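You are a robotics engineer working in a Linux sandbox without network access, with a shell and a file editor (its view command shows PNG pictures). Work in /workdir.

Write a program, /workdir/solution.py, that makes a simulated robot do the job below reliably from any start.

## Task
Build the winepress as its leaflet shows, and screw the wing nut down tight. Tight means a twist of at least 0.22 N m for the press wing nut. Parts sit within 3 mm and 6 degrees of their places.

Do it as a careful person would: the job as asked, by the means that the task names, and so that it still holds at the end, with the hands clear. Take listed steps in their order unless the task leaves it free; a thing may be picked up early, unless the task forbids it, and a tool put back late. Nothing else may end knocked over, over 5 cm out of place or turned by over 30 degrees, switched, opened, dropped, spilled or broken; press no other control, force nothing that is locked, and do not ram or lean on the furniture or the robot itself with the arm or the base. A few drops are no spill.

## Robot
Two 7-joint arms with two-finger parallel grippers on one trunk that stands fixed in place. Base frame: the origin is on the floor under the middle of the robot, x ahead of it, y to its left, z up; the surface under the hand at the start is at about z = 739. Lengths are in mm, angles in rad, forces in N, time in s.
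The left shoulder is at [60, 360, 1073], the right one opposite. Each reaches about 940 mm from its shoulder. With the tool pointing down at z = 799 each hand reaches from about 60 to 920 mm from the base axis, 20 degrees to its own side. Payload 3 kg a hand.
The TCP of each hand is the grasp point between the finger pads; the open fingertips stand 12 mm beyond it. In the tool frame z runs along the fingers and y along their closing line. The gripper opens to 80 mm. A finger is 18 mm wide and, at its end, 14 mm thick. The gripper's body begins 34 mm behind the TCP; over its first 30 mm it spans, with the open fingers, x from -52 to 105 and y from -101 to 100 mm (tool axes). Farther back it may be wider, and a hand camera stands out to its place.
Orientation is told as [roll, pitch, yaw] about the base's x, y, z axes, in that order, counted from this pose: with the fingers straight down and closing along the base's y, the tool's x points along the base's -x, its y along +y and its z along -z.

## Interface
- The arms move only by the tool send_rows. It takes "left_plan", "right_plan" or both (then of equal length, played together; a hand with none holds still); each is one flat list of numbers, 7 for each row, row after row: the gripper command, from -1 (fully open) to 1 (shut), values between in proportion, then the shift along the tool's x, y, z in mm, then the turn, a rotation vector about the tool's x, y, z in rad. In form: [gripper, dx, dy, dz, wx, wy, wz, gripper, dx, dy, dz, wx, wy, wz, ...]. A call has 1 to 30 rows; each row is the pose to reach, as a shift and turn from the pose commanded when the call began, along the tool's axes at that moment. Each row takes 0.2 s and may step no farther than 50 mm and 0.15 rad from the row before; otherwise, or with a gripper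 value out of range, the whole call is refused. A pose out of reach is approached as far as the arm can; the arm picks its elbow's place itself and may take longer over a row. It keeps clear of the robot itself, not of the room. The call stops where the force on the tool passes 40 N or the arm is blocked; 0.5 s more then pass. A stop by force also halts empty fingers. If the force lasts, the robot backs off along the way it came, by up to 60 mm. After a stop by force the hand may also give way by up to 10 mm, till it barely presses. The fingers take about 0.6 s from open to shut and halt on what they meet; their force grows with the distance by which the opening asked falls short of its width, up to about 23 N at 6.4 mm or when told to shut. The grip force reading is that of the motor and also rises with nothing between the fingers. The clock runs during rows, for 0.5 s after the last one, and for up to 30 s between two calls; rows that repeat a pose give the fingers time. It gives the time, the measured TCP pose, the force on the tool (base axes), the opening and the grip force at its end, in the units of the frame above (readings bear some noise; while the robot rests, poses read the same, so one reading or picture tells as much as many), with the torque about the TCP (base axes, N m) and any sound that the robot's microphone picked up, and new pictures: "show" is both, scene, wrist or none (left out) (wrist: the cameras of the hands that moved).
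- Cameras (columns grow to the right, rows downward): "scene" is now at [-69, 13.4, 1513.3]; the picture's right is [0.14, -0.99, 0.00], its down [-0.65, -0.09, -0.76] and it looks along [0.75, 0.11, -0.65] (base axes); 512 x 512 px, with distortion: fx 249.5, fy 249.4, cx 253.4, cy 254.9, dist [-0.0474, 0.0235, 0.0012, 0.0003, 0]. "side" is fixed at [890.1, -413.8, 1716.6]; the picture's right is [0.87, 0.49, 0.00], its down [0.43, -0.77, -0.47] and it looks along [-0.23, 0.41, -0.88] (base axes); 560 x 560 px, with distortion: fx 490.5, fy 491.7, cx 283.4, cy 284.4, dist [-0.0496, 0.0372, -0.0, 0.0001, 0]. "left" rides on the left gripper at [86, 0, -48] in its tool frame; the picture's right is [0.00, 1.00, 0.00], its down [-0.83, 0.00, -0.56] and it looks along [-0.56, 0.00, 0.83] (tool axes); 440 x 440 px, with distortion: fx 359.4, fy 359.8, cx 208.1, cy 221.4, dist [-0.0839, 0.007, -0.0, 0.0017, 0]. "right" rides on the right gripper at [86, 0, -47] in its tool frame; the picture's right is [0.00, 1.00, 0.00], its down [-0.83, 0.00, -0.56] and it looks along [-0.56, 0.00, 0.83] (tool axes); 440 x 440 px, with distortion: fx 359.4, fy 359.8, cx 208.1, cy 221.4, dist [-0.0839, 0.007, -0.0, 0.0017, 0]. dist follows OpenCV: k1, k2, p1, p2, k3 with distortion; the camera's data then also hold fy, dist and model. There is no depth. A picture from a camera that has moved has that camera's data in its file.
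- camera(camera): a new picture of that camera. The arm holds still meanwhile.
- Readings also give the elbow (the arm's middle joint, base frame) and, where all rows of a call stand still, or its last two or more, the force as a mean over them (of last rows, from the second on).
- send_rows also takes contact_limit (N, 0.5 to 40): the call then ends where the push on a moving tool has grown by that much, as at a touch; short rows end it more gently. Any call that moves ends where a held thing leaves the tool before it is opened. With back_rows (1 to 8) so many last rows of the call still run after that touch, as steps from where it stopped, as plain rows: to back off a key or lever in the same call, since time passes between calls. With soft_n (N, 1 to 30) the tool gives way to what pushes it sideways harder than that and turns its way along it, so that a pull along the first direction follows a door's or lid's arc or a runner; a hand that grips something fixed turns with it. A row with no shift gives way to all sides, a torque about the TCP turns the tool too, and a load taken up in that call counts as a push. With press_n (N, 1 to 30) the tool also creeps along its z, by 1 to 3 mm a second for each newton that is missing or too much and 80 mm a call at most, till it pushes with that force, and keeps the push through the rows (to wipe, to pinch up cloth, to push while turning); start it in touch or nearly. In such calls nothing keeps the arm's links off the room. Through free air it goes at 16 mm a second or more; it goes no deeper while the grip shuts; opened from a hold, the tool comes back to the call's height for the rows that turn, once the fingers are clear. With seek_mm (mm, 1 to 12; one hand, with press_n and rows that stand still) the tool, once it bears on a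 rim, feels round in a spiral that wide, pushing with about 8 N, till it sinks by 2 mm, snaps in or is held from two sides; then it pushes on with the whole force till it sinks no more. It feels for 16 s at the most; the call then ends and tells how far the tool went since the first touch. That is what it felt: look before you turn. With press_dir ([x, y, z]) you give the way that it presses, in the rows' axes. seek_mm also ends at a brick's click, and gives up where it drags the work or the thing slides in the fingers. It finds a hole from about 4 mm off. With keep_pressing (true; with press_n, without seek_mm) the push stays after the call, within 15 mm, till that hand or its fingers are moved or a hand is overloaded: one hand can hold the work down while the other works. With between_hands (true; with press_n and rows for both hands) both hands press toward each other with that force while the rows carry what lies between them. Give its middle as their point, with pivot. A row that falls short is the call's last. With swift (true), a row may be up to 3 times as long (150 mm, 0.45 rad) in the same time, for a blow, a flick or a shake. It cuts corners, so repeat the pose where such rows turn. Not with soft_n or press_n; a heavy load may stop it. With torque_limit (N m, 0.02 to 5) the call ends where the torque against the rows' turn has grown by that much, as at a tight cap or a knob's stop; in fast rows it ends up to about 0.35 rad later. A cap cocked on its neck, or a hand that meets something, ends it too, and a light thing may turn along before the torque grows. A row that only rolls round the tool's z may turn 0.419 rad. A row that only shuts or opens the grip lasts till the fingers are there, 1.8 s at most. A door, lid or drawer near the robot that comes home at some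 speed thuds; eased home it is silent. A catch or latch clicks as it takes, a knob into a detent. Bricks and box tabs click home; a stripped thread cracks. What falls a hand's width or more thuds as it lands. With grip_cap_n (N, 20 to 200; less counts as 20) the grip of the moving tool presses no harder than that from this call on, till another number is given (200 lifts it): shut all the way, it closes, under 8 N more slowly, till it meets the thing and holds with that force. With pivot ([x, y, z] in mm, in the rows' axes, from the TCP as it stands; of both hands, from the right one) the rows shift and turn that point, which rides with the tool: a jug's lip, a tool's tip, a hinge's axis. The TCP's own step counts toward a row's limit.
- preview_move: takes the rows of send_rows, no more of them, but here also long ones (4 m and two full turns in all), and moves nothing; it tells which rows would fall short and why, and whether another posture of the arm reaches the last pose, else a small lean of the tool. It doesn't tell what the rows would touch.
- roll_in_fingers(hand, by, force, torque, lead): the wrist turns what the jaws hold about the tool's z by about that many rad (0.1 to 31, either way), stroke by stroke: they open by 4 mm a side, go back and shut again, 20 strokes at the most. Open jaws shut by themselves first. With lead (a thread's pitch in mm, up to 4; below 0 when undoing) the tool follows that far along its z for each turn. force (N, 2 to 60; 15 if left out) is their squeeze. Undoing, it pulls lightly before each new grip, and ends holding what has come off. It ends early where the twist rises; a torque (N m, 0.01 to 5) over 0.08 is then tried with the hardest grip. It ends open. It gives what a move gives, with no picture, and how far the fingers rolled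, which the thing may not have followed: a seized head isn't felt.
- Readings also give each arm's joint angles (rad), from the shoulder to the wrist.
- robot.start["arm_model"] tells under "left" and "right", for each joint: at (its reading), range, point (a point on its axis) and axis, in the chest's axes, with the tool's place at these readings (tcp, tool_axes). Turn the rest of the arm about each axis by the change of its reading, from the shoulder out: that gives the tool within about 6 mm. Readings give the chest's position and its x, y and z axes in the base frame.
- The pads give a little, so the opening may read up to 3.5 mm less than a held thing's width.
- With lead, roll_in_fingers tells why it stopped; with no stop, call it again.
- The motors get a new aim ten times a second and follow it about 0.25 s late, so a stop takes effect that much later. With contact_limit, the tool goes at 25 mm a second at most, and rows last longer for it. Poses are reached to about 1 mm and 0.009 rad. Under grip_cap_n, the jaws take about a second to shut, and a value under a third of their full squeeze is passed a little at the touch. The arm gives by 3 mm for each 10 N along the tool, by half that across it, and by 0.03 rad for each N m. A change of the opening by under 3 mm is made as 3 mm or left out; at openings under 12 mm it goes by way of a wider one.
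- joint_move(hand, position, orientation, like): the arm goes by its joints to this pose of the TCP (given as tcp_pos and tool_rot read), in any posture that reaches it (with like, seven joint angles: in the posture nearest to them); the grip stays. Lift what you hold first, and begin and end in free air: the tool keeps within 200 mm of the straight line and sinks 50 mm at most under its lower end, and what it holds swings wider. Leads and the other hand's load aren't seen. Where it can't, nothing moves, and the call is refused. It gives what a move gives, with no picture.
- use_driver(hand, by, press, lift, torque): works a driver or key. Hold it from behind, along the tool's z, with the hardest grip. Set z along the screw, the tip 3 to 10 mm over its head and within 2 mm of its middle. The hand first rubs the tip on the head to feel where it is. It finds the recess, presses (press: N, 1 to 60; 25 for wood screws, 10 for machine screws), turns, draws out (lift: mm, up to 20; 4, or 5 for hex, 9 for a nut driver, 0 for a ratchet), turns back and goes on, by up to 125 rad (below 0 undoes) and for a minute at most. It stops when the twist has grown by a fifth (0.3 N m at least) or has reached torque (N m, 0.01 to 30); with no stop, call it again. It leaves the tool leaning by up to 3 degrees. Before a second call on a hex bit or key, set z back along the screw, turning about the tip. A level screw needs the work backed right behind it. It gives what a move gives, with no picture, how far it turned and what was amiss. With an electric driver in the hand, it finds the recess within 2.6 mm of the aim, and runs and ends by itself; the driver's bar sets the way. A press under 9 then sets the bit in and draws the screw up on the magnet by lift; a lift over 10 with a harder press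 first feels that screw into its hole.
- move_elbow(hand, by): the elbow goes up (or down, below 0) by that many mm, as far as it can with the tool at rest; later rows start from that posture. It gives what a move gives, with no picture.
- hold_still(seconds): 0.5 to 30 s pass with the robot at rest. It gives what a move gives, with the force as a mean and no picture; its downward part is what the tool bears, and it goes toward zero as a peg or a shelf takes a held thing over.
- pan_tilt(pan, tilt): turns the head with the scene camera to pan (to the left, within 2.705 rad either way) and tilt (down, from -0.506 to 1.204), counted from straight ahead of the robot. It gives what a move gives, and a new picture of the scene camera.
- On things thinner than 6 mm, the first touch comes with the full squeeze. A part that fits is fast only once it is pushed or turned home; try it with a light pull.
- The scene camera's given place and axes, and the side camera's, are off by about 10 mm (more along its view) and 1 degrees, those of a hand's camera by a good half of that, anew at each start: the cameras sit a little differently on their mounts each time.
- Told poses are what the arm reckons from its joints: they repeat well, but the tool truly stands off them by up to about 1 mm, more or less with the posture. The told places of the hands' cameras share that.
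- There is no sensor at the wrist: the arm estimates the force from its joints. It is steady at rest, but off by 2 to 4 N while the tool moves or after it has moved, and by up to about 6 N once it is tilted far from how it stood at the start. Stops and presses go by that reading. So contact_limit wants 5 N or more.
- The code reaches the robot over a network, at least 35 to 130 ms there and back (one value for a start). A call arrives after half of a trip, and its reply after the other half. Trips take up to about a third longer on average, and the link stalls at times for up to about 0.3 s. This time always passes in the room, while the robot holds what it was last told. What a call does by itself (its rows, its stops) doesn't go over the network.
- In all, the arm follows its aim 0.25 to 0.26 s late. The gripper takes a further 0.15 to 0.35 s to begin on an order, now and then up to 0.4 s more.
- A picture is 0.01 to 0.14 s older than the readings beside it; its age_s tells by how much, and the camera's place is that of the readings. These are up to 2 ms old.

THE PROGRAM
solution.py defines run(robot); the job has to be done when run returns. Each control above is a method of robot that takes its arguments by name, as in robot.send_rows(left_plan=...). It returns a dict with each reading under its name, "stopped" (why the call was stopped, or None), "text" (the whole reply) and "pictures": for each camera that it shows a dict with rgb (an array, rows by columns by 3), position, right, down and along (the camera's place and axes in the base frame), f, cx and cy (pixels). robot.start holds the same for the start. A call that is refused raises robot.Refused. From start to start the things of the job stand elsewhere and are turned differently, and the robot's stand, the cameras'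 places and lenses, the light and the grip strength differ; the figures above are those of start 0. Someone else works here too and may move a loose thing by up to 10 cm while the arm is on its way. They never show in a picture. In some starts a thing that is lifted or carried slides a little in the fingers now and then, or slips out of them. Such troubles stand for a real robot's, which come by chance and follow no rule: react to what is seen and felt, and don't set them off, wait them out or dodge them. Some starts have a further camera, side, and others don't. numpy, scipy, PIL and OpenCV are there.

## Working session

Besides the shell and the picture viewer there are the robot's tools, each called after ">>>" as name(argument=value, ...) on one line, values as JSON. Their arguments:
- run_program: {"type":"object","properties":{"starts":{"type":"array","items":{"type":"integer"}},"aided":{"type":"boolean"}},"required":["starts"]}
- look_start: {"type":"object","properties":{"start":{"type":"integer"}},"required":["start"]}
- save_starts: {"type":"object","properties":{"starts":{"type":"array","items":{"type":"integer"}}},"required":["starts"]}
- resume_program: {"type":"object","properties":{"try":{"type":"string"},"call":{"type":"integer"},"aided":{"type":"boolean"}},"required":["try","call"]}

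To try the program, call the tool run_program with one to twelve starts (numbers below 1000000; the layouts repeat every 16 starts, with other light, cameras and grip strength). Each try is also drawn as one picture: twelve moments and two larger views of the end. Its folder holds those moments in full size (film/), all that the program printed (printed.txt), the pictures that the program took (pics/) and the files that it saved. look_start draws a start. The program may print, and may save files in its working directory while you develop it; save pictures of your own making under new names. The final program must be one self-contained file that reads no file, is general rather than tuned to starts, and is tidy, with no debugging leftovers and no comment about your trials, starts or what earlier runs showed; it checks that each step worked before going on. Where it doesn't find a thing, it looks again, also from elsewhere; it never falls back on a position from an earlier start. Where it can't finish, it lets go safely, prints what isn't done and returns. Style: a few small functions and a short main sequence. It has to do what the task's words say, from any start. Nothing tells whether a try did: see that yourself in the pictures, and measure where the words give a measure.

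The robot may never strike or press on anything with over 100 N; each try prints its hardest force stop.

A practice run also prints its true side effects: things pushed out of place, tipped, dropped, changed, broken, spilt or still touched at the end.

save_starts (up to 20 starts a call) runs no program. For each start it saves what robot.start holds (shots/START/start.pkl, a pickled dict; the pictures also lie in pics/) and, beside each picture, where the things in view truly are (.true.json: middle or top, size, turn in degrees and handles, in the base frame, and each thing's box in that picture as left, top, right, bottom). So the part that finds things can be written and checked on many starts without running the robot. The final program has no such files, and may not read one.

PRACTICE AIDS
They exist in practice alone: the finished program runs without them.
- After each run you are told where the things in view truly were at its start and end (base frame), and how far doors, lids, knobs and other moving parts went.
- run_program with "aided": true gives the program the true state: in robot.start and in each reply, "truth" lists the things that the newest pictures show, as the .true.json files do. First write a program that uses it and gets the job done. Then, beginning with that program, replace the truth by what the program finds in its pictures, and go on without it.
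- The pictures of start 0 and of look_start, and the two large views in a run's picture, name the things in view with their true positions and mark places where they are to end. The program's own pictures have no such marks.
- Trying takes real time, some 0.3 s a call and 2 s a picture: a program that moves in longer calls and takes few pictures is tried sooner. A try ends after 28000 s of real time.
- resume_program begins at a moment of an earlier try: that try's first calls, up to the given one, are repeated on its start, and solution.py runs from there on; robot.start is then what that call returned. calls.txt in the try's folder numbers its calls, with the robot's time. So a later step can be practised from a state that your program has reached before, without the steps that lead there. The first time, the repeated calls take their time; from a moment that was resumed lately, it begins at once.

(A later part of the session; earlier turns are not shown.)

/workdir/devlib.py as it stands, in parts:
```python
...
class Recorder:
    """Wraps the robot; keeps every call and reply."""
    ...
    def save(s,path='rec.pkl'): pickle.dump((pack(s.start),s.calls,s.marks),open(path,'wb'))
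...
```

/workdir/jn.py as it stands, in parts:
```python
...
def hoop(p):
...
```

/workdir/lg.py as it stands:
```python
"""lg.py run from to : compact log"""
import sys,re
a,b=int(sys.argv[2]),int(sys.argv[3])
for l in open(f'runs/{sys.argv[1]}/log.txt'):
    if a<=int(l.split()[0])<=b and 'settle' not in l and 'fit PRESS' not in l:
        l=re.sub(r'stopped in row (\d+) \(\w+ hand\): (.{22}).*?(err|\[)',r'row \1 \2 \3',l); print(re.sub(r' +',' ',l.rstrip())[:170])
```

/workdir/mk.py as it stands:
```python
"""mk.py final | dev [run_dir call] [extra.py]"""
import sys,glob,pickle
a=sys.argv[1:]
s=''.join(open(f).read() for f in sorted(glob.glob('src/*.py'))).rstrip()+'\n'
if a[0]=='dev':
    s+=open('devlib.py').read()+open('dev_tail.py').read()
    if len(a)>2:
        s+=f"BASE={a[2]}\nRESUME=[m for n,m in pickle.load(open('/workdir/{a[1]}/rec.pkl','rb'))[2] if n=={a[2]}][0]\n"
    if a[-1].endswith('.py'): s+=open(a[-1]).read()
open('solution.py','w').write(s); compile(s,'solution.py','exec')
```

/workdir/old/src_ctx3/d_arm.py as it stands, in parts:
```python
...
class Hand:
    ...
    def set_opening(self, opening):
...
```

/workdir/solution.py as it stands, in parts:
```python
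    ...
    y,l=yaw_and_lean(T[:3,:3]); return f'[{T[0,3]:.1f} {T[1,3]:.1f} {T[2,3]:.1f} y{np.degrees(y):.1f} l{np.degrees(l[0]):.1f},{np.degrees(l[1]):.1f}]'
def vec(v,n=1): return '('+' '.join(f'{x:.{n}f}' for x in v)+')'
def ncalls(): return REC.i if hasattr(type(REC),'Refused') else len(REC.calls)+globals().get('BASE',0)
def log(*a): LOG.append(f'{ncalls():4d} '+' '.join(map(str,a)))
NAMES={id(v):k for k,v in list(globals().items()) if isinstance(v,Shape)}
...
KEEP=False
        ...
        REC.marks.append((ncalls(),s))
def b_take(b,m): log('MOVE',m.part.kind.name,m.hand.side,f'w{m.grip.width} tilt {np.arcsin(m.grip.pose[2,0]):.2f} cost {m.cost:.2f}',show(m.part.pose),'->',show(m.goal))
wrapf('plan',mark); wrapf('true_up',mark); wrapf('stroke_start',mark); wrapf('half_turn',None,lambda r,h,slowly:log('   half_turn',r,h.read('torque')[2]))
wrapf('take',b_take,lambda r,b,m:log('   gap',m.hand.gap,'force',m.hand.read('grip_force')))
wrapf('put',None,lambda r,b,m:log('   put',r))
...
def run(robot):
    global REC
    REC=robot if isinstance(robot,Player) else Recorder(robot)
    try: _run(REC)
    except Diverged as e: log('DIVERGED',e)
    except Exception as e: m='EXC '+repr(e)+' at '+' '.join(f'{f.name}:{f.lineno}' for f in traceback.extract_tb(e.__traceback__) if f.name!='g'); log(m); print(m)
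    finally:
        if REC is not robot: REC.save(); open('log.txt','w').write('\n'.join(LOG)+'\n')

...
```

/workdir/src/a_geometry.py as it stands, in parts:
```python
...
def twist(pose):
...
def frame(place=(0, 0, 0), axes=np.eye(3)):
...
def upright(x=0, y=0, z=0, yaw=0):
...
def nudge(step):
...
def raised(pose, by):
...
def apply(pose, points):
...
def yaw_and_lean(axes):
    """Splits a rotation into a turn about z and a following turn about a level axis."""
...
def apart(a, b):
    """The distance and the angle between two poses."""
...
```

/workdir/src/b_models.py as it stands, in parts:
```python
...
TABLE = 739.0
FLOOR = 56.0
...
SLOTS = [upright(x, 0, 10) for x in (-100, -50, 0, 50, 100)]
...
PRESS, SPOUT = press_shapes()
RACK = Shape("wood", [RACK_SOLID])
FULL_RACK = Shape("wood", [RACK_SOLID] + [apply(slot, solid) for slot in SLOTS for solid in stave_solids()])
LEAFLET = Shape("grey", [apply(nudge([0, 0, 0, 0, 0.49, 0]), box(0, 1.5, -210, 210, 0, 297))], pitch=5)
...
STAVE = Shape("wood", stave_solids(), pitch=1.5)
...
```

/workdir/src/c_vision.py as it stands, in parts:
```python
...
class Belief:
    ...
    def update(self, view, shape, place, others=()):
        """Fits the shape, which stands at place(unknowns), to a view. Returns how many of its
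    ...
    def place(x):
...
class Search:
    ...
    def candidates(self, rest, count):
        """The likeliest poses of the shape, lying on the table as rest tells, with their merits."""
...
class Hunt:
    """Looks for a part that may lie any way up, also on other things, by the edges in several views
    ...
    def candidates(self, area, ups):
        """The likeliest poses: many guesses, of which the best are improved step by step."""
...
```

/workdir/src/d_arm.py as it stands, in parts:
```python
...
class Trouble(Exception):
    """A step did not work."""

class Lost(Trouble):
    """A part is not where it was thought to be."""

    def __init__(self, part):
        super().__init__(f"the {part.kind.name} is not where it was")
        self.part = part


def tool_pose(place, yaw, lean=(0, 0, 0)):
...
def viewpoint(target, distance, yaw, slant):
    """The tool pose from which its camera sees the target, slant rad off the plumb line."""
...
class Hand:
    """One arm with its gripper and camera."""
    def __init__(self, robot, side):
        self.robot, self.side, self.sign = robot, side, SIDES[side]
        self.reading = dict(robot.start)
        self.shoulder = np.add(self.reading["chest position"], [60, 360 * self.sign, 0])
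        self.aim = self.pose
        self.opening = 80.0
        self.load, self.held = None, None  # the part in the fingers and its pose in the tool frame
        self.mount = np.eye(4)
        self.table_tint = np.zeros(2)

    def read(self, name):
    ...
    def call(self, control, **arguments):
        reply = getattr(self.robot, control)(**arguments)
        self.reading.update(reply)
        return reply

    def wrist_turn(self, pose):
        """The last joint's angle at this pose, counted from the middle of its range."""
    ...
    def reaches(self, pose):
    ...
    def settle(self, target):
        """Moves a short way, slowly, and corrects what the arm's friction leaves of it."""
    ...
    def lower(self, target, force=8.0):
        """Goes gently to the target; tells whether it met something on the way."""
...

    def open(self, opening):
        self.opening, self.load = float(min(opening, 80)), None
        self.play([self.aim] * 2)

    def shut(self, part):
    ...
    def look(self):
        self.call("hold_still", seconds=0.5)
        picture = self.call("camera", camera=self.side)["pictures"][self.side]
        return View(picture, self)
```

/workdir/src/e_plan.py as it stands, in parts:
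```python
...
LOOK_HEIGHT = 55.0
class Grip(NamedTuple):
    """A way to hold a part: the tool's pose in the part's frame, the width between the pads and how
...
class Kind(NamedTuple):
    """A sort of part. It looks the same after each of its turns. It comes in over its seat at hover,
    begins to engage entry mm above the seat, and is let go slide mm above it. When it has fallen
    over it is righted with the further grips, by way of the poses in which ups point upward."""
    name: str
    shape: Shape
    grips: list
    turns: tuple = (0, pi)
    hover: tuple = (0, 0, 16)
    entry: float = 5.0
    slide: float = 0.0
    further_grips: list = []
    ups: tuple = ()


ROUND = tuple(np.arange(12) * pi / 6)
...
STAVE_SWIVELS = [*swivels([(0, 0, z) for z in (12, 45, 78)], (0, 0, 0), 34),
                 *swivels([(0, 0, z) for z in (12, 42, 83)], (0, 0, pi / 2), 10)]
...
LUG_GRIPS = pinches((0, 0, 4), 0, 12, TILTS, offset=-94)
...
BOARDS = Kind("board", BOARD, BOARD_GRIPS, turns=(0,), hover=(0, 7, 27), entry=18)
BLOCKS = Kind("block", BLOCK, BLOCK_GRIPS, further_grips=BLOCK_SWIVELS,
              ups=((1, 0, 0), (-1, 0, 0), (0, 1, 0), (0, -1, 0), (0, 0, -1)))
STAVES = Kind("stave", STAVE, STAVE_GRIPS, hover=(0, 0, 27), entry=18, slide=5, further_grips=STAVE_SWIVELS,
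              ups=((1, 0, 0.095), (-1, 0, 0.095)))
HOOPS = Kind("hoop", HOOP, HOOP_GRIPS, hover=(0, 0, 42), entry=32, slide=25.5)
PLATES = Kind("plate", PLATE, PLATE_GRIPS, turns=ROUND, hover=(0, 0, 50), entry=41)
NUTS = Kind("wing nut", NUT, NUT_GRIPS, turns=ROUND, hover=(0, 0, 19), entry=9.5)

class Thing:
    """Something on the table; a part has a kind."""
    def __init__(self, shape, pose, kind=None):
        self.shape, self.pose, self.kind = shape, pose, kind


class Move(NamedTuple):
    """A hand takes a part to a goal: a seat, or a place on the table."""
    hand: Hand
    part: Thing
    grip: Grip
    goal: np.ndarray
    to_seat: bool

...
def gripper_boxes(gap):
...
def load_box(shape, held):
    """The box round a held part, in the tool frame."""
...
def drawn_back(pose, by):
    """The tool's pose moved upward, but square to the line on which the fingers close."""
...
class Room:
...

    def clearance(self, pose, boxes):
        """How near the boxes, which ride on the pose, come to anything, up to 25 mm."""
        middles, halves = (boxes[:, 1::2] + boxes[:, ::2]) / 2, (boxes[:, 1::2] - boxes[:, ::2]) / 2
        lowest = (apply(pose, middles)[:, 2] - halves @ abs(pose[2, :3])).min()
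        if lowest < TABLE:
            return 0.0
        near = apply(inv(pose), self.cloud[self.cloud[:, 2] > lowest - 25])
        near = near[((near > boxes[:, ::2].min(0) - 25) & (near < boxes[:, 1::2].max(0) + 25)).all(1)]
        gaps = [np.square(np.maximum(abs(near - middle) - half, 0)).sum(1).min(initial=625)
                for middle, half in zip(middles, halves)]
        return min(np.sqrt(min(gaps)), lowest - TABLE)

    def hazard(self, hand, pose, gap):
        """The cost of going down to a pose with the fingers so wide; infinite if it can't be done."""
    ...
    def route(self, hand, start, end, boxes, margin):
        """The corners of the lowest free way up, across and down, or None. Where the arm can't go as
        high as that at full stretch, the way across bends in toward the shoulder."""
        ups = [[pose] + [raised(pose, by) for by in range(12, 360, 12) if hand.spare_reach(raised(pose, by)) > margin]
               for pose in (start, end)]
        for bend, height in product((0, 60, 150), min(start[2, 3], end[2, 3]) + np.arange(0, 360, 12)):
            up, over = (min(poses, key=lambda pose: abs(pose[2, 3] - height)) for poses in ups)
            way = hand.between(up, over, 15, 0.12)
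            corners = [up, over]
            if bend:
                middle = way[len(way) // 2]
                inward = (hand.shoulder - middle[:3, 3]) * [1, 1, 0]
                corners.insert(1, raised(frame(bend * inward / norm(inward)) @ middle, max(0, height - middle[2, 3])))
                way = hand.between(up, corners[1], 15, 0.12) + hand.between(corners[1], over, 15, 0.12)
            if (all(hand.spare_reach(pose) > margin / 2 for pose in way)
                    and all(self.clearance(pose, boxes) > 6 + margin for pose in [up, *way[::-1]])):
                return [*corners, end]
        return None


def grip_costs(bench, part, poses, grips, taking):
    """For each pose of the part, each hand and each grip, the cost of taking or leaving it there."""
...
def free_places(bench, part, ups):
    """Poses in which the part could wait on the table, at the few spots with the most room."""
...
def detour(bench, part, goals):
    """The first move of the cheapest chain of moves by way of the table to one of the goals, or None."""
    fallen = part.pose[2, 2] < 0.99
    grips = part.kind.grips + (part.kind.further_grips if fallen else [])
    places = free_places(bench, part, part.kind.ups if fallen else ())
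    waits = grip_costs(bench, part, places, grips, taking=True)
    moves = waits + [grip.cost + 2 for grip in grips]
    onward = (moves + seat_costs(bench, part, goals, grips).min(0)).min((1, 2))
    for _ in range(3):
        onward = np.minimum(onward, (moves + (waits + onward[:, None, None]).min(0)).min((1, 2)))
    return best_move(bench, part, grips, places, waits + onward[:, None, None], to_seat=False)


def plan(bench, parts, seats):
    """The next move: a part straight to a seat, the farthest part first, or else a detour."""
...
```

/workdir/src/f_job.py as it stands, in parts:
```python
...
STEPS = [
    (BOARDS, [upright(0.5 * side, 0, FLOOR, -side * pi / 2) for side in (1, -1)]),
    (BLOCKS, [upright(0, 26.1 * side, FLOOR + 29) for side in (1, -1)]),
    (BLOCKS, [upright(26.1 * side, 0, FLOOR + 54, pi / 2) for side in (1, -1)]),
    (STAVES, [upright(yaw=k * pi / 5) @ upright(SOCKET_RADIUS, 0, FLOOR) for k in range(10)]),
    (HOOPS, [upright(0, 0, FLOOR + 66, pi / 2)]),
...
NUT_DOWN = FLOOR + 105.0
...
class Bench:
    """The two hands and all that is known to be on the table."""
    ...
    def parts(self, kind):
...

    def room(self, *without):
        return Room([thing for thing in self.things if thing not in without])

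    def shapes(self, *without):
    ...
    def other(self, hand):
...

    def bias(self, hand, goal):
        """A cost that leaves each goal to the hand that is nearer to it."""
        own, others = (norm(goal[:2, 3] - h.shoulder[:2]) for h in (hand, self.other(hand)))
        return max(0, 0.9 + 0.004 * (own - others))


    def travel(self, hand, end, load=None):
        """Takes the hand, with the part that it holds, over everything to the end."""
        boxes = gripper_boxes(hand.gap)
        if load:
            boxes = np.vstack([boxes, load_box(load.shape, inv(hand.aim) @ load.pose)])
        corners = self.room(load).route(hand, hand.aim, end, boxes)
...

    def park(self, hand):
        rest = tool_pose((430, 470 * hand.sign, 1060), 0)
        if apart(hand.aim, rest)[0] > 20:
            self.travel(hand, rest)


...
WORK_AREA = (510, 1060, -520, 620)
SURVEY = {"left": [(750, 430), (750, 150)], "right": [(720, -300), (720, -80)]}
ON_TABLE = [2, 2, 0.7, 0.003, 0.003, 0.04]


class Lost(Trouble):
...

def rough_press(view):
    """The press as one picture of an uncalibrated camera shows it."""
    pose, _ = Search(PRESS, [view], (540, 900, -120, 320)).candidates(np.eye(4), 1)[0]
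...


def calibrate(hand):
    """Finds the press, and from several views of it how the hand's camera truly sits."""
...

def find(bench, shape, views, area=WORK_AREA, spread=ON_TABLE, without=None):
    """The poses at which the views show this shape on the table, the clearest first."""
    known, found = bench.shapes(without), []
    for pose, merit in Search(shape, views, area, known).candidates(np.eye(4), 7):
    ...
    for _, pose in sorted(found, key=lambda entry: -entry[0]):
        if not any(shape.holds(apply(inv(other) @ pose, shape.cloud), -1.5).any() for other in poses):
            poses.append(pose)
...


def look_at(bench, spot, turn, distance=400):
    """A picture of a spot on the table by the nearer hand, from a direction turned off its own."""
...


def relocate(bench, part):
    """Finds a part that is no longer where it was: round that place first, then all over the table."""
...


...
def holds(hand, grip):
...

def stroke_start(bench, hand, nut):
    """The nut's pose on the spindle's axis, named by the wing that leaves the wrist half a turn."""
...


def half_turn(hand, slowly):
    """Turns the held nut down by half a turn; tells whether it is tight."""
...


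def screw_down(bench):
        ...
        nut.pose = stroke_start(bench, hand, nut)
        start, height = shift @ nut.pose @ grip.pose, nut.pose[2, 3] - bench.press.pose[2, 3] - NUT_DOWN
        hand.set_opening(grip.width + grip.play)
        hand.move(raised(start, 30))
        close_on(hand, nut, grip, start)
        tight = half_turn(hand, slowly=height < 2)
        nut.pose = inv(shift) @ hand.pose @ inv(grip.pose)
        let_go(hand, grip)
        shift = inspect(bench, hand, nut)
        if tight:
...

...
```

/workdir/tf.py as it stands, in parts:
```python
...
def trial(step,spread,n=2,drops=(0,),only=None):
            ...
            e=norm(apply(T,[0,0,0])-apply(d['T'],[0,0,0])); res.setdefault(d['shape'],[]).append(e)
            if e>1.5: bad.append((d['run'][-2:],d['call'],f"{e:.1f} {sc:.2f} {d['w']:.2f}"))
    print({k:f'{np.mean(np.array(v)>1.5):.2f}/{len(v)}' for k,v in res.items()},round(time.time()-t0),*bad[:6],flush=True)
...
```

```bash
cd /workdir && python - <<'E'
p='src/e_plan.py'; s=open(p).read()
s=s.replace('''    begins to engage entry mm above the seat, and is let go slide mm above it. When it has fallen
    over it is righted with the further grips, by way of the poses in which ups point upward."""''','''    begins to engage entry mm above the seat, is let go slide mm above it, and sits if it is then seen
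    within slack mm. When it has fallen over it is righted with the further grips, by way of the
    poses in which one of the ups points upward."""''')
s=s.replace('''    slide: float = 0.0
''','''    slide: float = 0.0
    slack: float = 2.5
''')
s=s.replace("entry=18, slide=5, further_grips=STAVE_SWIVELS,\n              ups=","entry=18, slide=5, slack=4.5,\n              further_grips=STAVE_SWIVELS, ups=").replace("slide=25.5)","slide=25.5, slack=1.6)").replace("entry=9.5)","entry=9.5, slack=4)")
s=s.replace("def clearance(self, pose, boxes):","def clearance(self, pose, boxes, floor=TABLE):").replace("if lowest < TABLE:","if lowest < floor:").replace("lowest - TABLE)","lowest - floor)").replace("self.clearance(pose, boxes) > 6 + margin","self.clearance(pose, boxes, TABLE + 30) > 6 + margin")
open(p,'w').write(s)
p='src/d_arm.py'; s=open(p).read()
s=s.replace('''        reply = getattr(self.robot, control)(**arguments)
''','''        try:
            reply = getattr(self.robot, control)(**arguments)
        except self.robot.Refused as refusal:
            raise Trouble(f"{control} was refused: {refusal}") from refusal
''')
s=s.replace('''    def open(self, opening):''','''    def feel_in(self):
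        """Presses the load down on the rim that it has met, and feels round for the hole."""
        self.play([self.aim] * 2, press_n=8, seek_mm=4, press_dir=[-float(v) for v in self.aim[2, :3]])
        self.aim = self.pose

    def open(self, opening):''')
open(p,'w').write(s)
p='src/f_job.py'; s=open(p).read()
a=s.index("\n\n    def travel"); b=s.index("    def park")
s=s[:a]+'''
    def way(self, hand, end):
        """The corners of a way over everything to the end, for the hand and what it holds, or None."""
        room, boxes = self.room(hand.load), gripper_boxes(hand.gap)
        if hand.load:
            boxes = np.vstack([boxes, load_box(hand.load.shape, hand.held)])
        return room.route(hand, hand.aim, end, boxes, margin=4) or room.route(hand, hand.aim, end, boxes, margin=0)

    def travel(self, hand, end):
        corners = self.way(hand, end)
        if not corners:
            raise Trouble(f"the {hand.side} hand finds no free way")
        hand.move(corners[0], step=25)
        hand.move(*corners[1:-1])
        hand.move(end, step=25)

'''+s[b:]
a=s.index("class Lost(Trouble)"); b=s.index("def rough_press")
s=s[:a]+s[b:]
s=s.replace("ON_TABLE = [2, 2, 0.7, 0.003, 0.003, 0.04]\n","ON_TABLE = [2, 2, 0.7, 0.003, 0.003, 0.04]\nANY_WAY = [2, 2, 2, 0.03, 0.03, 0.03]\n")
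s=s.replace("def find(bench, shape, views, area=WORK_AREA, spread=ON_TABLE, without=None):","def overlap(shape, pose, other, place, depth):\n    return other.holds(apply(inv(place) @ pose, shape.cloud), -depth).any()\n\n\ndef find(bench, shape, views, area=WORK_AREA, spread=ON_TABLE):").replace("bench.shapes(without), []","bench.shapes(), []")
s=s.replace("if not any(shape.holds(apply(inv(other) @ pose, shape.cloud), -1.5).any() for other in poses):","if not any(overlap(shape, pose, shape, other, 1.5) for other in poses):")
a=s.index("def look_at")
s=s[:a]+'''def look_at(bench, spot, turns, distance):
    """Pictures of a spot by the nearer hand, from directions turned off its own, where it gets to."""
    hand = min(bench.hands, key=lambda hand: norm(hand.shoulder[:2] - spot[:2]))
    bench.park(bench.other(hand))
    hand.open(80)
    bearing, views = np.arctan2(*(spot - hand.shoulder)[1::-1]), []
    for turn in turns:
        poses = (viewpoint(spot, distance, bearing + turn * hand.sign, slant) for slant in SLANTS)
        pose = next((pose for pose in poses if hand.reaches(pose) and bench.way(hand, pose)), None)
        if pose is not None:
            bench.travel(hand, pose)
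            views.append(hand.look())
    return views


def look_round(bench, spot):
    return look_at(bench, np.array([*spot[:2], TABLE + 30]), (1.2, 0, -1.2, -pi), 310)


def look_all_over(bench):
    spots = (np.array([x, y, TABLE]) for y in (-330, -90, 150, 420) for x in (620, 840))
    return [view for spot in spots for view in look_at(bench, spot, (0.5, -0.5), 420)]


def take_stock(bench, views):
    """Finds everything on the table in the views; tells whether nothing is missing."""
    bench.things = [bench.press]
    for pose in find(bench, FULL_RACK, views)[:2]:
        bench.things += [Thing(RACK, pose)] + [Thing(STAVE, pose @ slot, STAVES) for slot in SLOTS]
    leaflets = find(bench, LEAFLET, views, (780, *WORK_AREA[1:]), [2, 25, 0.5, 0.002, 0.03, 0.02])
    bench.things += [Thing(LEAFLET, pose) for pose in leaflets[:1]]
    for kind in (HOOPS, BOARDS, BLOCKS, PLATES, NUTS):
        poses = find(bench, kind.shape, views)[:len(bench.seats(kind))]
        bench.things += [Thing(kind.shape, pose, kind) for pose in poses]
    return bool(leaflets) and all(len(bench.parts(kind)) == len(bench.seats(kind)) for kind, _ in STEPS)


def survey(bench):
    """Calibrates both hands and finds everything on the table."""
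    views, presses = [], []
    for hand in bench.hands:
        for x, y in SURVEY[hand.side]:
            hand.move(viewpoint((x, y, TABLE), 470, 0, 0.3))
            views.append(hand.look())
        hand.table_tint = np.median(views[-2].tint, axis=(0, 1))
        presses.append(calibrate(hand))
        hand.move(hand.rest)
    bench.press = Thing(PRESS, presses[0])
    if not take_stock(bench, views):
        take_stock(bench, views + look_all_over(bench))


def hunt(bench, part, views, area):
    """The pose in which the views show the part best, clear of all else, and how well they do."""
    known, shape = bench.shapes(part), part.shape
    poses = Hunt(shape, views, known).candidates(area, [(0, 0, 1), *part.kind.ups])
    fits = [fit(shape, pose, views, ANY_WAY, known) for pose in poses]
    fits = [(pose, score) for pose, score in fits
            if not any(overlap(shape, pose, other, place, 14 if other is RACK else 3) for other, place in known)]
    return max(fits, key=lambda entry: entry[1], default=(part.pose, 0))


def hunt_round(bench, part, spot):
    """Looks for the part round a spot; returns the views if they show it."""
    views = look_round(bench, spot)
    pose, score = hunt(bench, part, views, np.repeat(spot[:2], 2) + [-190, 190, -190, 190])
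    if score < part.shape.clear:
        return None
    part.pose = pose
    return views


def relocate(bench, part):
    """Finds a part that is no longer where it was: round that place first, then all over the table."""
    spot = part.middle
    part.pose = raised(part.pose, -500)
    if not hunt_round(bench, part, spot):
        pose, _ = hunt(bench, part, look_all_over(bench), WORK_AREA)
        if not hunt_round(bench, part, apply(pose, part.shape.bounds.mean(0))):
            raise Trouble(f"the {part.kind.name} was not found again")


# ------------------------------------------------------------------------------------ handling parts

IN_HAND = [1.8, 1.2, 1.5, 0.01, 0.04, 0.012]
PRESS_DRIFT = [1.5, 1.5, 0.7, 0.002, 0.002, 0.005]


def seen_shift(bench, view):
    """How the press, and all with it, stands off its known pose for this hand's present posture."""
    pose, _ = fit(PRESS, bench.press.pose, [view], PRESS_DRIFT, bench.shapes(bench.press))
    return pose @ inv(bench.press.pose)


def take(bench, move):
    """Looks at the part from close by and grips it; returns that view."""
    hand, part, grip = move.hand, move.part, move.grip
    bench.park(bench.other(hand))
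    hand.open(grip.width + grip.play)
    bench.travel(hand, drawn_back(part.pose @ grip.pose, LOOK_HEIGHT))
    view = hand.look()
    pose, score = fit(part.shape, part.pose, [view], ON_TABLE, bench.shapes(part))
    if score < part.shape.clear:
        raise Lost(part)
    part.pose = pose
    hand.settle(drawn_back(pose @ grip.pose, 28))
    close_on(hand, part, grip)
    return view


def close_on(hand, part, grip):
    """Goes down over the part and shuts the fingers on it."""
    target = part.pose @ grip.pose
    if hand.lower(drawn_back(target, 2)) and apart(hand.pose, target)[0] > 4:
        raise Lost(part)
    hand.settle(target)
    hand.shut(part)
    if not -3.6 < hand.gap - grip.width < 2:
        raise Lost(part)


def let_go(hand):
    hand.open(hand.gap + 7 if hand.load else hand.opening)
    hand.move(drawn_back(hand.aim, 20), step=8)
    hand.move(drawn_back(hand.aim, LOOK_HEIGHT - 20), step=20)


def refit_load(bench, hand, view):
    """Measures how the part sits in the fingers, in which it may have sunk or swung."""
    part, fits = hand.load, []
    for swings in ((0,), (-0.12, 0.12, -0.25, 0.25, -0.4, 0.4)):
        for swing, sag in product(swings, (0, 3, 6, 9, -3)):
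            guess = raised(view.tool @ nudge([0, 0, 0, 0, swing, 0]) @ hand.held, -sag)
            pose, score = fit(part.shape, guess, [view], IN_HAND, bench.shapes(part), view.tool)
            fits.append((score - 0.01 * min(6, apart(pose, view.tool @ hand.held)[0]), pose))
        score, pose = max(fits, key=lambda entry: entry[0])
        if score > part.shape.clear + 0.1:
            break
    if score > part.shape.clear - 0.06:
        hand.held = inv(view.tool) @ pose


def line_up(bench, move, hover):
    """Brings the held part to its hover; returns the move with its goal as seen from there, or None
    if the part has swung so far that the hand has no room at the goal."""
    hand, seen = move.hand, move
    for _ in range(3):
        view = hand.look()
        if move.to_seat:
            seen = move._replace(goal=seen_shift(bench, view) @ move.goal)
        refit_load(bench, hand, view)
        swung = apart(hand.held, inv(move.grip.pose))[1] > 0.06
        if swung and bench.room(move.part).hazard(hand, move.release @ inv(hand.held), hand.gap + 6) == np.inf:
            return None
        distance, angle = apart(view.tool @ hand.held, seen.goal @ hover)
        if distance < 2 and angle < 0.03:
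            break
        hand.move(seen.goal @ hover @ inv(hand.held), step=10, turn=0.06)
    return seen


def set_in(move, feel):
    """Lowers the lined-up part; tells whether it went all the way."""
    hand, kind = move.hand, move.part.kind
    if move.to_seat:
        hand.settle(raised(move.goal, kind.entry + 2.5) @ inv(hand.held))
    beyond = 4 if not move.to_seat else 0 if kind.slide else 1

    def short():
        return (hand.pose @ hand.held - move.release)[2, 3] > (2.5 if move.to_seat else 8)

    hand.lower(raised(move.release, -beyond) @ inv(hand.held))
    if feel and short():
        hand.feel_in()
    return not short()


def put(bench, move):
    """Carries the part to its goal and lets go of it there; tells whether that worked."""
    hand, part = move.hand, move.part
    hover = upright(*part.kind.hover) if move.to_seat else frame(15 * move.goal[2, :3])
    hand.move(raised(hand.aim, 20), step=7)
    bench.travel(hand, move.goal @ hover @ inv(hand.held))
    for attempt in range(3 if move.to_seat else 1):
        seen = line_up(bench, move, hover)
        if not seen:
            break
        if set_in(seen, feel=attempt > 0):
            let_go(hand)
            part.pose = move.goal
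            return True
        hand.move(raised(hand.aim, (seen.goal @ hover - part.pose)[2, 3]), step=8)
        hand.move(seen.goal @ hover @ inv(hand.held), step=8)
    return False


def set_aside(bench, hand):
    """Sets the held part down somewhere on the table, upright if it can be."""
    part, grip = hand.load, Grip(inv(hand.held), hand.gap, 0, 0, True)
    places = free_places(bench, part, part.kind.ups)
    costs = grip_costs(bench, part, places, [grip], taking=False)[:, bench.hands.index(hand), 0]
    costs += [5 * (place[2, 2] < 0.99) + 0.1 * apart(place, part.pose)[1] for place in places]
    for index in np.argsort(costs)[:3]:
        if costs[index] < np.inf and put(bench, Move(hand, part, grip, places[index], False)):
            return
    raise Trouble(f"there is no place to set the {part.kind.name} down")


def inspect(bench, hand, part):
    """Measures where a part stands after it was let go; returns the press's shift in that view."""
    view = hand.look()
    shift = seen_shift(bench, view) if bench.on_press(part) else np.eye(4)
    pose, score = fit(part.shape, shift @ part.pose, [view], [1.5, 1.5, 2, 0.02, 0.02, 0.02], bench.shapes(part))
    if score < part.shape.clear:
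        raise Lost(part)
    part.pose = inv(shift) @ pose
    return shift


def nearest_turn(part, seat):
    """The seat, turned as the part that lies in it is."""
    return min((seat @ upright(yaw=turn) for turn in part.kind.turns), key=lambda goal: apart(part.pose, goal)[1])


def sits(part, seat, slack=None):
    """Whether the part is in the seat."""
    middle = frame(part.shape.bounds.mean(0))
    distance, angle = apart(part.pose @ middle, nearest_turn(part, seat) @ middle)
    if part.kind.turns is ROUND:
        angle = norm(yaw_and_lean(part.pose[:3, :3])[1])
    return distance < slack and angle < 0.3 if slack else distance < part.kind.slack and angle < 0.07


def true_up(bench, hoop, seat):
    """Shifts the hoop, which is round the staves already, by a lug to its very place."""
    costs = grip_costs(bench, hoop, [hoop.pose], LUG_GRIPS, taking=True)[0] + [grip.cost for grip in LUG_GRIPS]
    if costs.min() == np.inf:
        raise Trouble("the hoop is askew and out of reach")
    hand, grip = np.unravel_index(costs.argmin(), costs.shape)
    move = Move(bench.hands[hand], hoop, LUG_GRIPS[grip], nearest_turn(hoop, seat), True)
    view = take(bench, move)
    move.hand.lower(seen_shift(bench, view) @ move.goal @ move.grip.pose, force=12)
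    let_go(move.hand)
    hoop.pose = move.goal
    inspect(bench, move.hand, hoop)


def advance(bench, loose, empty):
    """Brings one of the loose parts to an empty seat, or nearer to it; those that fell come first."""
    if loose[0].kind is HOOPS and sits(loose[0], empty[0], slack=8):
        true_up(bench, loose[0], empty[0])
        return
    groups = [[part] for part in loose if part.fallen or bench.on_press(part)] + [loose]
    move = next(filter(None, (plan(bench, group, empty) for group in groups)), None)
    if not move:
        raise Trouble(f"no way was found to take the {loose[0].kind.name} to its place")
    take(bench, move)
    if not put(bench, move):
        set_aside(bench, move.hand)
    inspect(bench, move.hand, move.part)


def recover(bench, part):
    """Lets go of whatever is left in the fingers and finds the lost part."""
    for hand in bench.hands:
        if apart(hand.aim, hand.rest)[0] > 20:
            let_go(hand)
    relocate(bench, part)


def fill(bench, kind, seats):
    """Does one step of the leaflet."""
    seats = [bench.press.pose @ seat for seat in seats]
    for _ in range(2 * len(seats) + 10):
        empty = [seat for seat in seats if not any(sits(part, seat) for part in bench.parts(kind))]
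        loose = [part for part in bench.parts(kind) if not any(sits(part, seat) for seat in bench.seats(kind))]
        if not empty:
            return
        if not loose:
            raise Trouble(f"a {kind.name} is missing")
        try:
            advance(bench, loose, empty)
        except Lost as lost:
            recover(bench, lost.part)
    raise Trouble(f"not every {kind.name} is in its place")


'''+s[s.index("def stroke_start"):]
s=s.replace('''        start, height = shift @ nut.pose @ grip.pose, nut.pose[2, 3] - bench.press.pose[2, 3] - NUT_DOWN
        hand.set_opening(grip.width + grip.play)
        hand.move(raised(start, 30))
        close_on(hand, nut, grip, start)
        tight = half_turn(hand, slowly=height < 2)
        nut.pose = inv(shift) @ hand.pose @ inv(grip.pose)
        let_go(hand, grip)
''','''        height, nut.pose = nut.pose[2, 3] - bench.press.pose[2, 3] - NUT_DOWN, shift @ nut.pose
        hand.open(grip.width + grip.play)
        hand.move(raised(nut.pose @ grip.pose, 30))
        close_on(hand, nut, grip)
        tight = half_turn(hand, slowly=height < 2)
        let_go(hand)
        nut.pose = inv(shift) @ nut.pose
''')
s=s.replace('''    def room(self, *without):''','''    def seats(self, kind):
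        return [self.press.pose @ seat for sort, seats in STEPS if sort is kind for seat in seats]

    def on_press(self, part):
        x, y, z = apply(inv(self.press.pose), part.middle)
        return np.hypot(x, y) < 100 and z > FLOOR

    def room(self, *without):''')
s=s.replace('''        rest = tool_pose((430, 470 * hand.sign, 1060), 0)
        if apart(hand.aim, rest)[0] > 20:
            self.travel(hand, rest)
''','''        if apart(hand.aim, hand.rest)[0] > 20:
            self.travel(hand, hand.rest)
''')
s=s.replace('''SURVEY = {''','''SLANTS = (0.45, 0.6, 0.3, 0.75, 0.9, 0.1, -0.1, -0.3)
SURVEY = {''')
a=s.index("    def bias"); b=s.index("    def way")
s=s[:a]+s[b:]
open(p,'w').write(s)
p='src/d_arm.py'; s=open(p).read()
s=s.replace("        self.aim = self.pose\n        self.opening = 80.0","        self.aim, self.rest = self.pose, tool_pose((430, 470 * self.sign, 1060), 0)\n        self.opening = 80.0")
open(p,'w').write(s)
p='src/e_plan.py'; s=open(p).read()
s=s.replace('''        self.shape, self.pose, self.kind = shape, pose, kind
''','''        self.shape, self.pose, self.kind = shape, pose, kind

    @property
    def middle(self):
        return apply(self.pose, self.shape.bounds.mean(0))

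    @property
    def fallen(self):
        return self.pose[2, 2] < 0.99
''').replace("    fallen = part.pose[2, 2] < 0.99\n","").replace("if fallen else","if part.fallen else")
open(p,'w').write(s)
E
cat > dev_tail.py <<'E'
# ---- dev only
import traceback, sys, os
LOG=[]; REC=None; LAST={}
def show(T):
    y,l=yaw_and_lean(T[:3,:3]); return f'[{T[0,3]:.1f} {T[1,3]:.1f} {T[2,3]:.1f} y{np.degrees(y):.0f} l{np.degrees(l[0]):.1f},{np.degrees(l[1]):.1f}]'
def vec(v,n=1): return '('+' '.join(f'{x:.{n}f}' for x in v)+')'
def ncalls(): return (REC.i if hasattr(type(REC),'Refused') else len(REC.calls))+globals().get('BASE',0)
def log(*a): LOG.append(f'{ncalls():4d} '+' '.join(map(str,a)))
NAMES={id(v):k for k,v in list(globals().items()) if isinstance(v,Shape)}
FITS=[]; KEEP=False
_fit=fit
def fit(shape,pose,views,spread,others=(),axes=None):
    T,sc=_fit(shape,pose,views,spread,others,axes); LAST['score']=sc
    if axes is not None: LAST.setdefault('inhand',[]).append((sc,T))
    elif len(views)==1 and shape is not SPOUT:
        log('   fit',NAMES.get(id(shape)),f'{sc:.2f}',vec((T-pose)[:3,3]),vec(np.degrees(twist(T@inv(pose)))))
    return T,sc
_play=Hand.play
def play(s,poses,**o):
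    try: r=_play(s,poses,**o)
    except Lost: log('SLIPPED',s.reading['stopped'],show(s.pose),s.gap); raise
    if r or 'seek_mm' in o: log('   play',s.side,o.keys(),str(r)[:75],'err',vec((s.pose-poses[-1])[:3,3]),'F',vec(s.read('force')),'z',round(s.pose[2,3],1))
    if 'seek_mm' in o: log('   seek',s.reading['text'][:400].replace('\n',' '))
    return r
Hand.play=play
def wrapf(name,before=None,after=None):
    f=globals()[name]
    def g(*a,**k):
        if before: before(*a,**k)
        r=f(*a,**k)
        if after: after(r,*a,**k)
        return r
    globals()[name]=g
def snap(b):
    K={id(v):k for k,v in globals().items() if isinstance(v,Kind)}
    H=[{k:(dict(v) if k=='reading' else (b.things.index(v) if v else None) if k=='load' else v) for k,v in h.__dict__.items() if k!='robot'} for h in b.hands]
    for h in H: h['reading'].pop('pictures',None)
    return dict(things=[(NAMES[id(t.shape)],K.get(id(t.kind)),{k:v for k,v in t.__dict__.items() if k not in('shape','kind')}) for t in b.things],hands=H)
def restore(b,s):
    b.things=[]
    for sh,k,d in s['things']:
        t=Thing(globals()[sh],None,globals().get(k)); t.__dict__.update(d); b.things.append(t)
    b.press=b.things[0]
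    for h,d in zip(b.hands,s['hands']):
        h.__dict__.update(d); h.load=b.things[d['load']] if d.get('load') else None
def mark(b,*a,**k):
    if not hasattr(type(REC),'Refused'):
        s=snap(b); s['arg']=[b.things.index(x) for x in a if isinstance(x,Thing) and x in b.things]; REC.marks.append((ncalls(),s))
def b_take(b,m): log('MOVE',m.part.kind.name,m.hand.side,f'w{m.grip.width} tilt {np.arcsin(m.grip.pose[2,0]):.2f}','' if m.to_seat else 'RELAY',show(m.part.pose),'->',show(m.goal))
for n in('advance','stroke_start','recover'): wrapf(n,mark)
wrapf('half_turn',None,lambda r,h,slowly:log('   half_turn',r,h.read('torque')[2]))
wrapf('take',b_take,lambda r,b,m:log('   gap',m.hand.gap,'force',m.hand.read('grip_force')))
wrapf('set_in',None,lambda r,m,feel:log('   set_in' if r else 'NOT IN',round((m.hand.pose@m.hand.held-m.release)[2,3],1)))
wrapf('set_aside',lambda b,h:log('ASIDE'))
def b_refit(b,h,v): LAST['inhand']=[]; LAST['held']=h.held
def a_refit(r,b,h,v):
    T=v.tool@h.held; sc=[s for s,P in LAST['inhand'] if np.allclose(P,T)]; d=(h.held-LAST['held'])[:3,3]; a=np.degrees(twist(h.held@inv(LAST['held'])))
    log('   held' if sc and norm(d)<3.5 and norm(a)<3 else 'HELD',f'{sc[0]:.2f}' if sc else 'unseen %.2f'%max(s for s,_ in LAST['inhand']),vec(d),vec(a))
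    if KEEP: FITS.append((ncalls(),v,h.load.shape,T))
wrapf('refit_load',b_refit,a_refit)
def truths(h,p):
    return [(t['centre'],t['yaw'],t['tilt']) for t in h.reading.get('truth',[]) or [] if norm(np.array(t['centre'])-p.middle)<15]
wrapf('inspect',None,lambda r,b,h,p:log('   stands',show(inv(b.press.pose)@p.pose if b.on_press(p) else p.pose),*truths(h,p)))
wrapf('hunt',lambda b,p,v,a:LAST.update(t=time.time()),lambda r,b,p,v,a:log('HUNT',p.kind.name,len(v),f'{r[1]:.2f}',show(r[0]),round(time.time()-LAST['t'])))
wrapf('relocate',None,lambda r,b,p:log('RELOCATED',vec(p.middle),*[truths(h,p) for h in b.hands]))
wrapf('calibrate',None,lambda r,h:log('calib',h.side,vec(h.mount[:3,3]),show(r)))
wrapf('take_stock',None,lambda r,b,v:log('things',r,*[NAMES[id(t.shape)][:3]+vec(t.pose[:2,3],0) for t in b.things if t.kind is not STAVES]))
_survey=survey
def survey(b):
    LAST['bench']=b
    if not RESUME: return _survey(b)
    restore(b,RESUME)
    if RESUME.get('arg') and b.things[RESUME['arg'][0]].kind is not NUTS and RECOVER: recover(b,b.things[RESUME['arg'][0]])
RESUME=None; BASE=0; RECOVER=True
_run=run
def run(robot):
    global REC
    REC=robot if isinstance(robot,Player) else Recorder(robot)
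    try: _run(REC)
    except Diverged as e: log('DIVERGED',e)
    except Exception as e: m='EXC '+repr(e)+' at '+' '.join(f'{f.name}:{f.lineno}' for f in traceback.extract_tb(e.__traceback__) if f.name!='g'); log(m); print(m)
    finally:
        if REC is not robot: REC.save(); open('log.txt','w').write('\n'.join(LOG)+'\n')

_call=Hand.call
def call(s,c,**a):
    r=_call(s,c,**a); t=[l for l in r['text'].split('\n') if any(w in l for w in ('sound','hear','thud','crack','click'))]
    if t: log('SOUND',*t)
    return r
Hand.call=call
E
cat > x3.py <<'E'
# own drops, to collect pictures of fallen parts
def _run(robot):
    b=Bench(robot); restore(b,RESUME); rng=np.random.default_rng(SEED)
    for part in PICK(b):
        seats=b.seats(part.kind)[:2] if part.kind is not STAVES else b.seats(STAVES)
        goals=[s@upright(yaw=t) for s in seats for t in part.kind.turns]; grips=part.kind.grips
        c=grip_costs(b,part,[part.pose],grips,True)[0]+[g.cost for g in grips]
        if c.min()==np.inf: log('skip'); continue
        h,g=np.unravel_index(c.argmin(),c.shape); m=Move(b.hands[h],part,grips[g],goals[0],True); hand=m.hand
        try: take(b,m)
        except Lost: log('lost'); let_go(hand); continue
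        hand.move(raised(hand.aim,20),step=7); up=raised(hand.aim,rng.uniform(45,90))
        hand.move(frame([*rng.normal(size=2)*3,0])@up,step=25); hand.open(30+m.grip.width); robot.hold_still(seconds=1.5)
        try: recover(b,part)
        except Trouble as e: log('TROUBLE',e)
SEED=1
PICK=lambda b:[b.parts(STAVES)[i] for i in (2,7,0,9,4,5)]
def relocate(b,p):
    spot=p.middle; p.pose=raised(p.pose,-500); hunt_round(b,p,spot); log('RELOCATED',vec(p.middle),*[truths(h,p) for h in b.hands])
E
python mk.py dev runs/018_start22 328 x3.py
```

```text
(no output)
```

>>> resume_program(try="018_start22", call=328, aided=true)

```text
start 22: the program ran to its end; ended at 896 s after 271 calls; force stops 0; side effects: none; picture: runs/020_start22/film.png
truly, at the start (base frame, mm): press stave middle [597.0, 287.0, 798.0], turned -6.0 degrees; press stave middle [646.0, 282.0, 798.0], turned -6.0 degrees; press stave middle [696.0, 277.0, 798.0], turned -6.0 degrees; press stave middle [746.0, 272.0, 798.0], turned -6.0 degrees; press stave middle [796.0, 267.0, 798.0], turned -6.0 degrees; press stave middle [661.0, -51.0, 798.0], turned -5.0 degrees; press stave middle [711.0, -56.0, 798.0], turned -5.0 degrees; press stave middle [760.0, -60.0, 798.0], turned -5.0 degrees; press stave middle [810.0, -64.0, 798.0], turned -5.0 degrees; press stave middle [860.0, -69.0, 798.0], turned -5.0 degrees; press hoop middle [734.0, 451.0, 747.0], turned 1.0 degrees; half moon board middle [592.0, -228.0, 756.0], turned -84.0 degrees; half moon board middle [669.0, -214.0, 756.0], turned -88.0 degrees; notched press block middle [828.0, -159.0, 754.0], turned -31.0 degrees; notched press block middle [777.0, -235.0, 754.0], turned 1.0 degrees; notched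 press block middle [779.0, -282.0, 754.0], turned -2.0 degrees
truly, at the end (base frame, mm): press stave middle [596.0, 288.0, 798.0], turned -6.0 degrees; press stave middle [646.0, 282.0, 798.0], turned -6.0 degrees; press stave middle [697.0, 277.0, 798.0], turned -5.0 degrees; press stave middle [746.0, 272.0, 798.0], turned -6.0 degrees; press stave middle [796.0, 267.0, 798.0], turned -5.0 degrees; press stave middle [661.0, -52.0, 798.0], turned -5.0 degrees; press stave middle [711.0, -56.0, 798.0], turned -5.0 degrees; press stave middle [761.0, -59.0, 798.0], turned -7.0 degrees; press stave middle [810.0, -64.0, 798.0], turned -5.0 degrees; press stave middle [861.0, -68.0, 798.0], turned -5.0 degrees; press hoop middle [734.0, 451.0, 747.0], turned 1.0 degrees; half moon board middle [690.0, 100.0, 812.0], turned 90.0 degrees; half moon board middle [750.0, 100.0, 812.0], turned -90.0 degrees; notched press block middle [747.0, 100.0, 864.0], turned 90.0 degrees; notched press block middle [694.0, 100.0, 864.0], turned 90.0 degrees; notched press block middle [720.0, 126.0, 839.0], turned 0.0 degrees
```

```bash
cd /workdir && python lg.py 020_start22 0 2000 | head -70
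```

```text
 328 MOVE stave right w10 tilt 0.00 [760.8 -57.7 749.9 y175 l-0.1,0.0] -> [789.0 100.5 794.3 y0 l0.0,-0.0]
 334 fit STAVE 0.74 (-1.0 -1.1 0.5) (0.0 -0.0 0.2)
 346 gap 9.1 force 28.0
 374 HUNT stave 4 0.79 [760.1 -56.9 749.7 y173 l-0.1,0.2] 8
 374 RELOCATED (760.3 -56.9 798.7) [([760.0, -60.0, 798.0], -5.0, 0)] [([761.0, -59.0, 798.0], -7.0, 0)]
 374 MOVE stave left w10 tilt 0.00 [696.1 278.2 749.4 y175 l0.0,0.1] -> [789.0 100.5 794.3 y0 l0.0,-0.0]
 383 fit STAVE 0.88 (-0.5 0.3 0.6) (0.0 -0.1 -0.1)
 395 gap 9.1 force 27.9
 423 HUNT stave 4 0.84 [696.9 277.4 749.1 y175 l0.1,0.1] 9
 423 RELOCATED (697.0 277.3 798.1) [([697.0, 277.0, 798.0], -5.0, 0)] [([696.0, 277.0, 798.0], -6.0, 0)]
 423 MOVE stave right w34 tilt 0.35 [860.4 -66.4 749.9 y175 l-0.1,0.0] -> [789.0 100.5 794.3 y0 l0.0,-0.0]
 432 fit STAVE 0.95 (-0.5 0.1 0.6) (0.1 -0.0 -0.2)
 440 gap 33.9 force 28.0
 443 SOUND heard: thud
 458 HUNT stave 2 0.85 [858.9 -66.9 749.3 y-4 l-0.7,0.8] 4
 458 RELOCATED (859.7 -66.4 798.3) [([860.0, -69.0, 798.0], -5.0, 0)] [([861.0, -68.0, 798.0], -5.0, 0)]
 458 MOVE stave left w10 tilt 0.00 [596.5 287.4 749.5 y175 l0.0,0.1] -> [789.0 100.5 794.3 y0 l0.0,-0.0]
 467 fit STAVE 0.85 (-0.5 0.7 0.1) (0.0 -0.1 -0.3)
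 473 gap 9.1 force 28.3
 501 HUNT stave 4 0.87 [595.9 288.9 748.7 y175 l0.2,0.1] 9
 501 RELOCATED (596.0 288.8 797.7) [([596.0, 288.0, 798.0], -6.0, 0)] [([597.0, 287.0, 798.0], -6.0, 0)]
 501 MOVE stave left w10 tilt 0.00 [661.2 -48.9 750.0 y175 l-0.1,0.0] -> [789.0 100.5 794.3 y0 l0.0,-0.0]
 507 fit STAVE 0.81 (-0.5 -0.9 -0.1) (0.0 -0.1 -0.0)
 519 gap 9.1 force 28.1
 550 HUNT stave 4 0.74 [660.3 -50.6 748.9 y-5 l-0.1,0.0] 8
 550 RELOCATED (660.3 -50.5 797.9) [([661.0, -52.0, 798.0], -5.0, 0)] [([661.0, -52.0, 798.0], -5.0, 0)]
 550 MOVE stave left w10 tilt 0.00 [795.7 269.0 749.3 y175 l0.0,0.1] -> [789.0 100.5 794.3 y0 l0.0,-0.0]
 559 fit STAVE 0.84 (-0.7 0.1 0.6) (0.0 -0.0 -0.1)
 571 gap 9.1 force 29.1
 599 HUNT stave 4 0.87 [795.8 267.7 748.7 y176 l0.1,0.2] 8
 599 RELOCATED (796.0 267.6 797.7) [([796.0, 267.0, 798.0], -5.0, 0)] [([796.0, 267.0, 798.0], -6.0, 0)]
```

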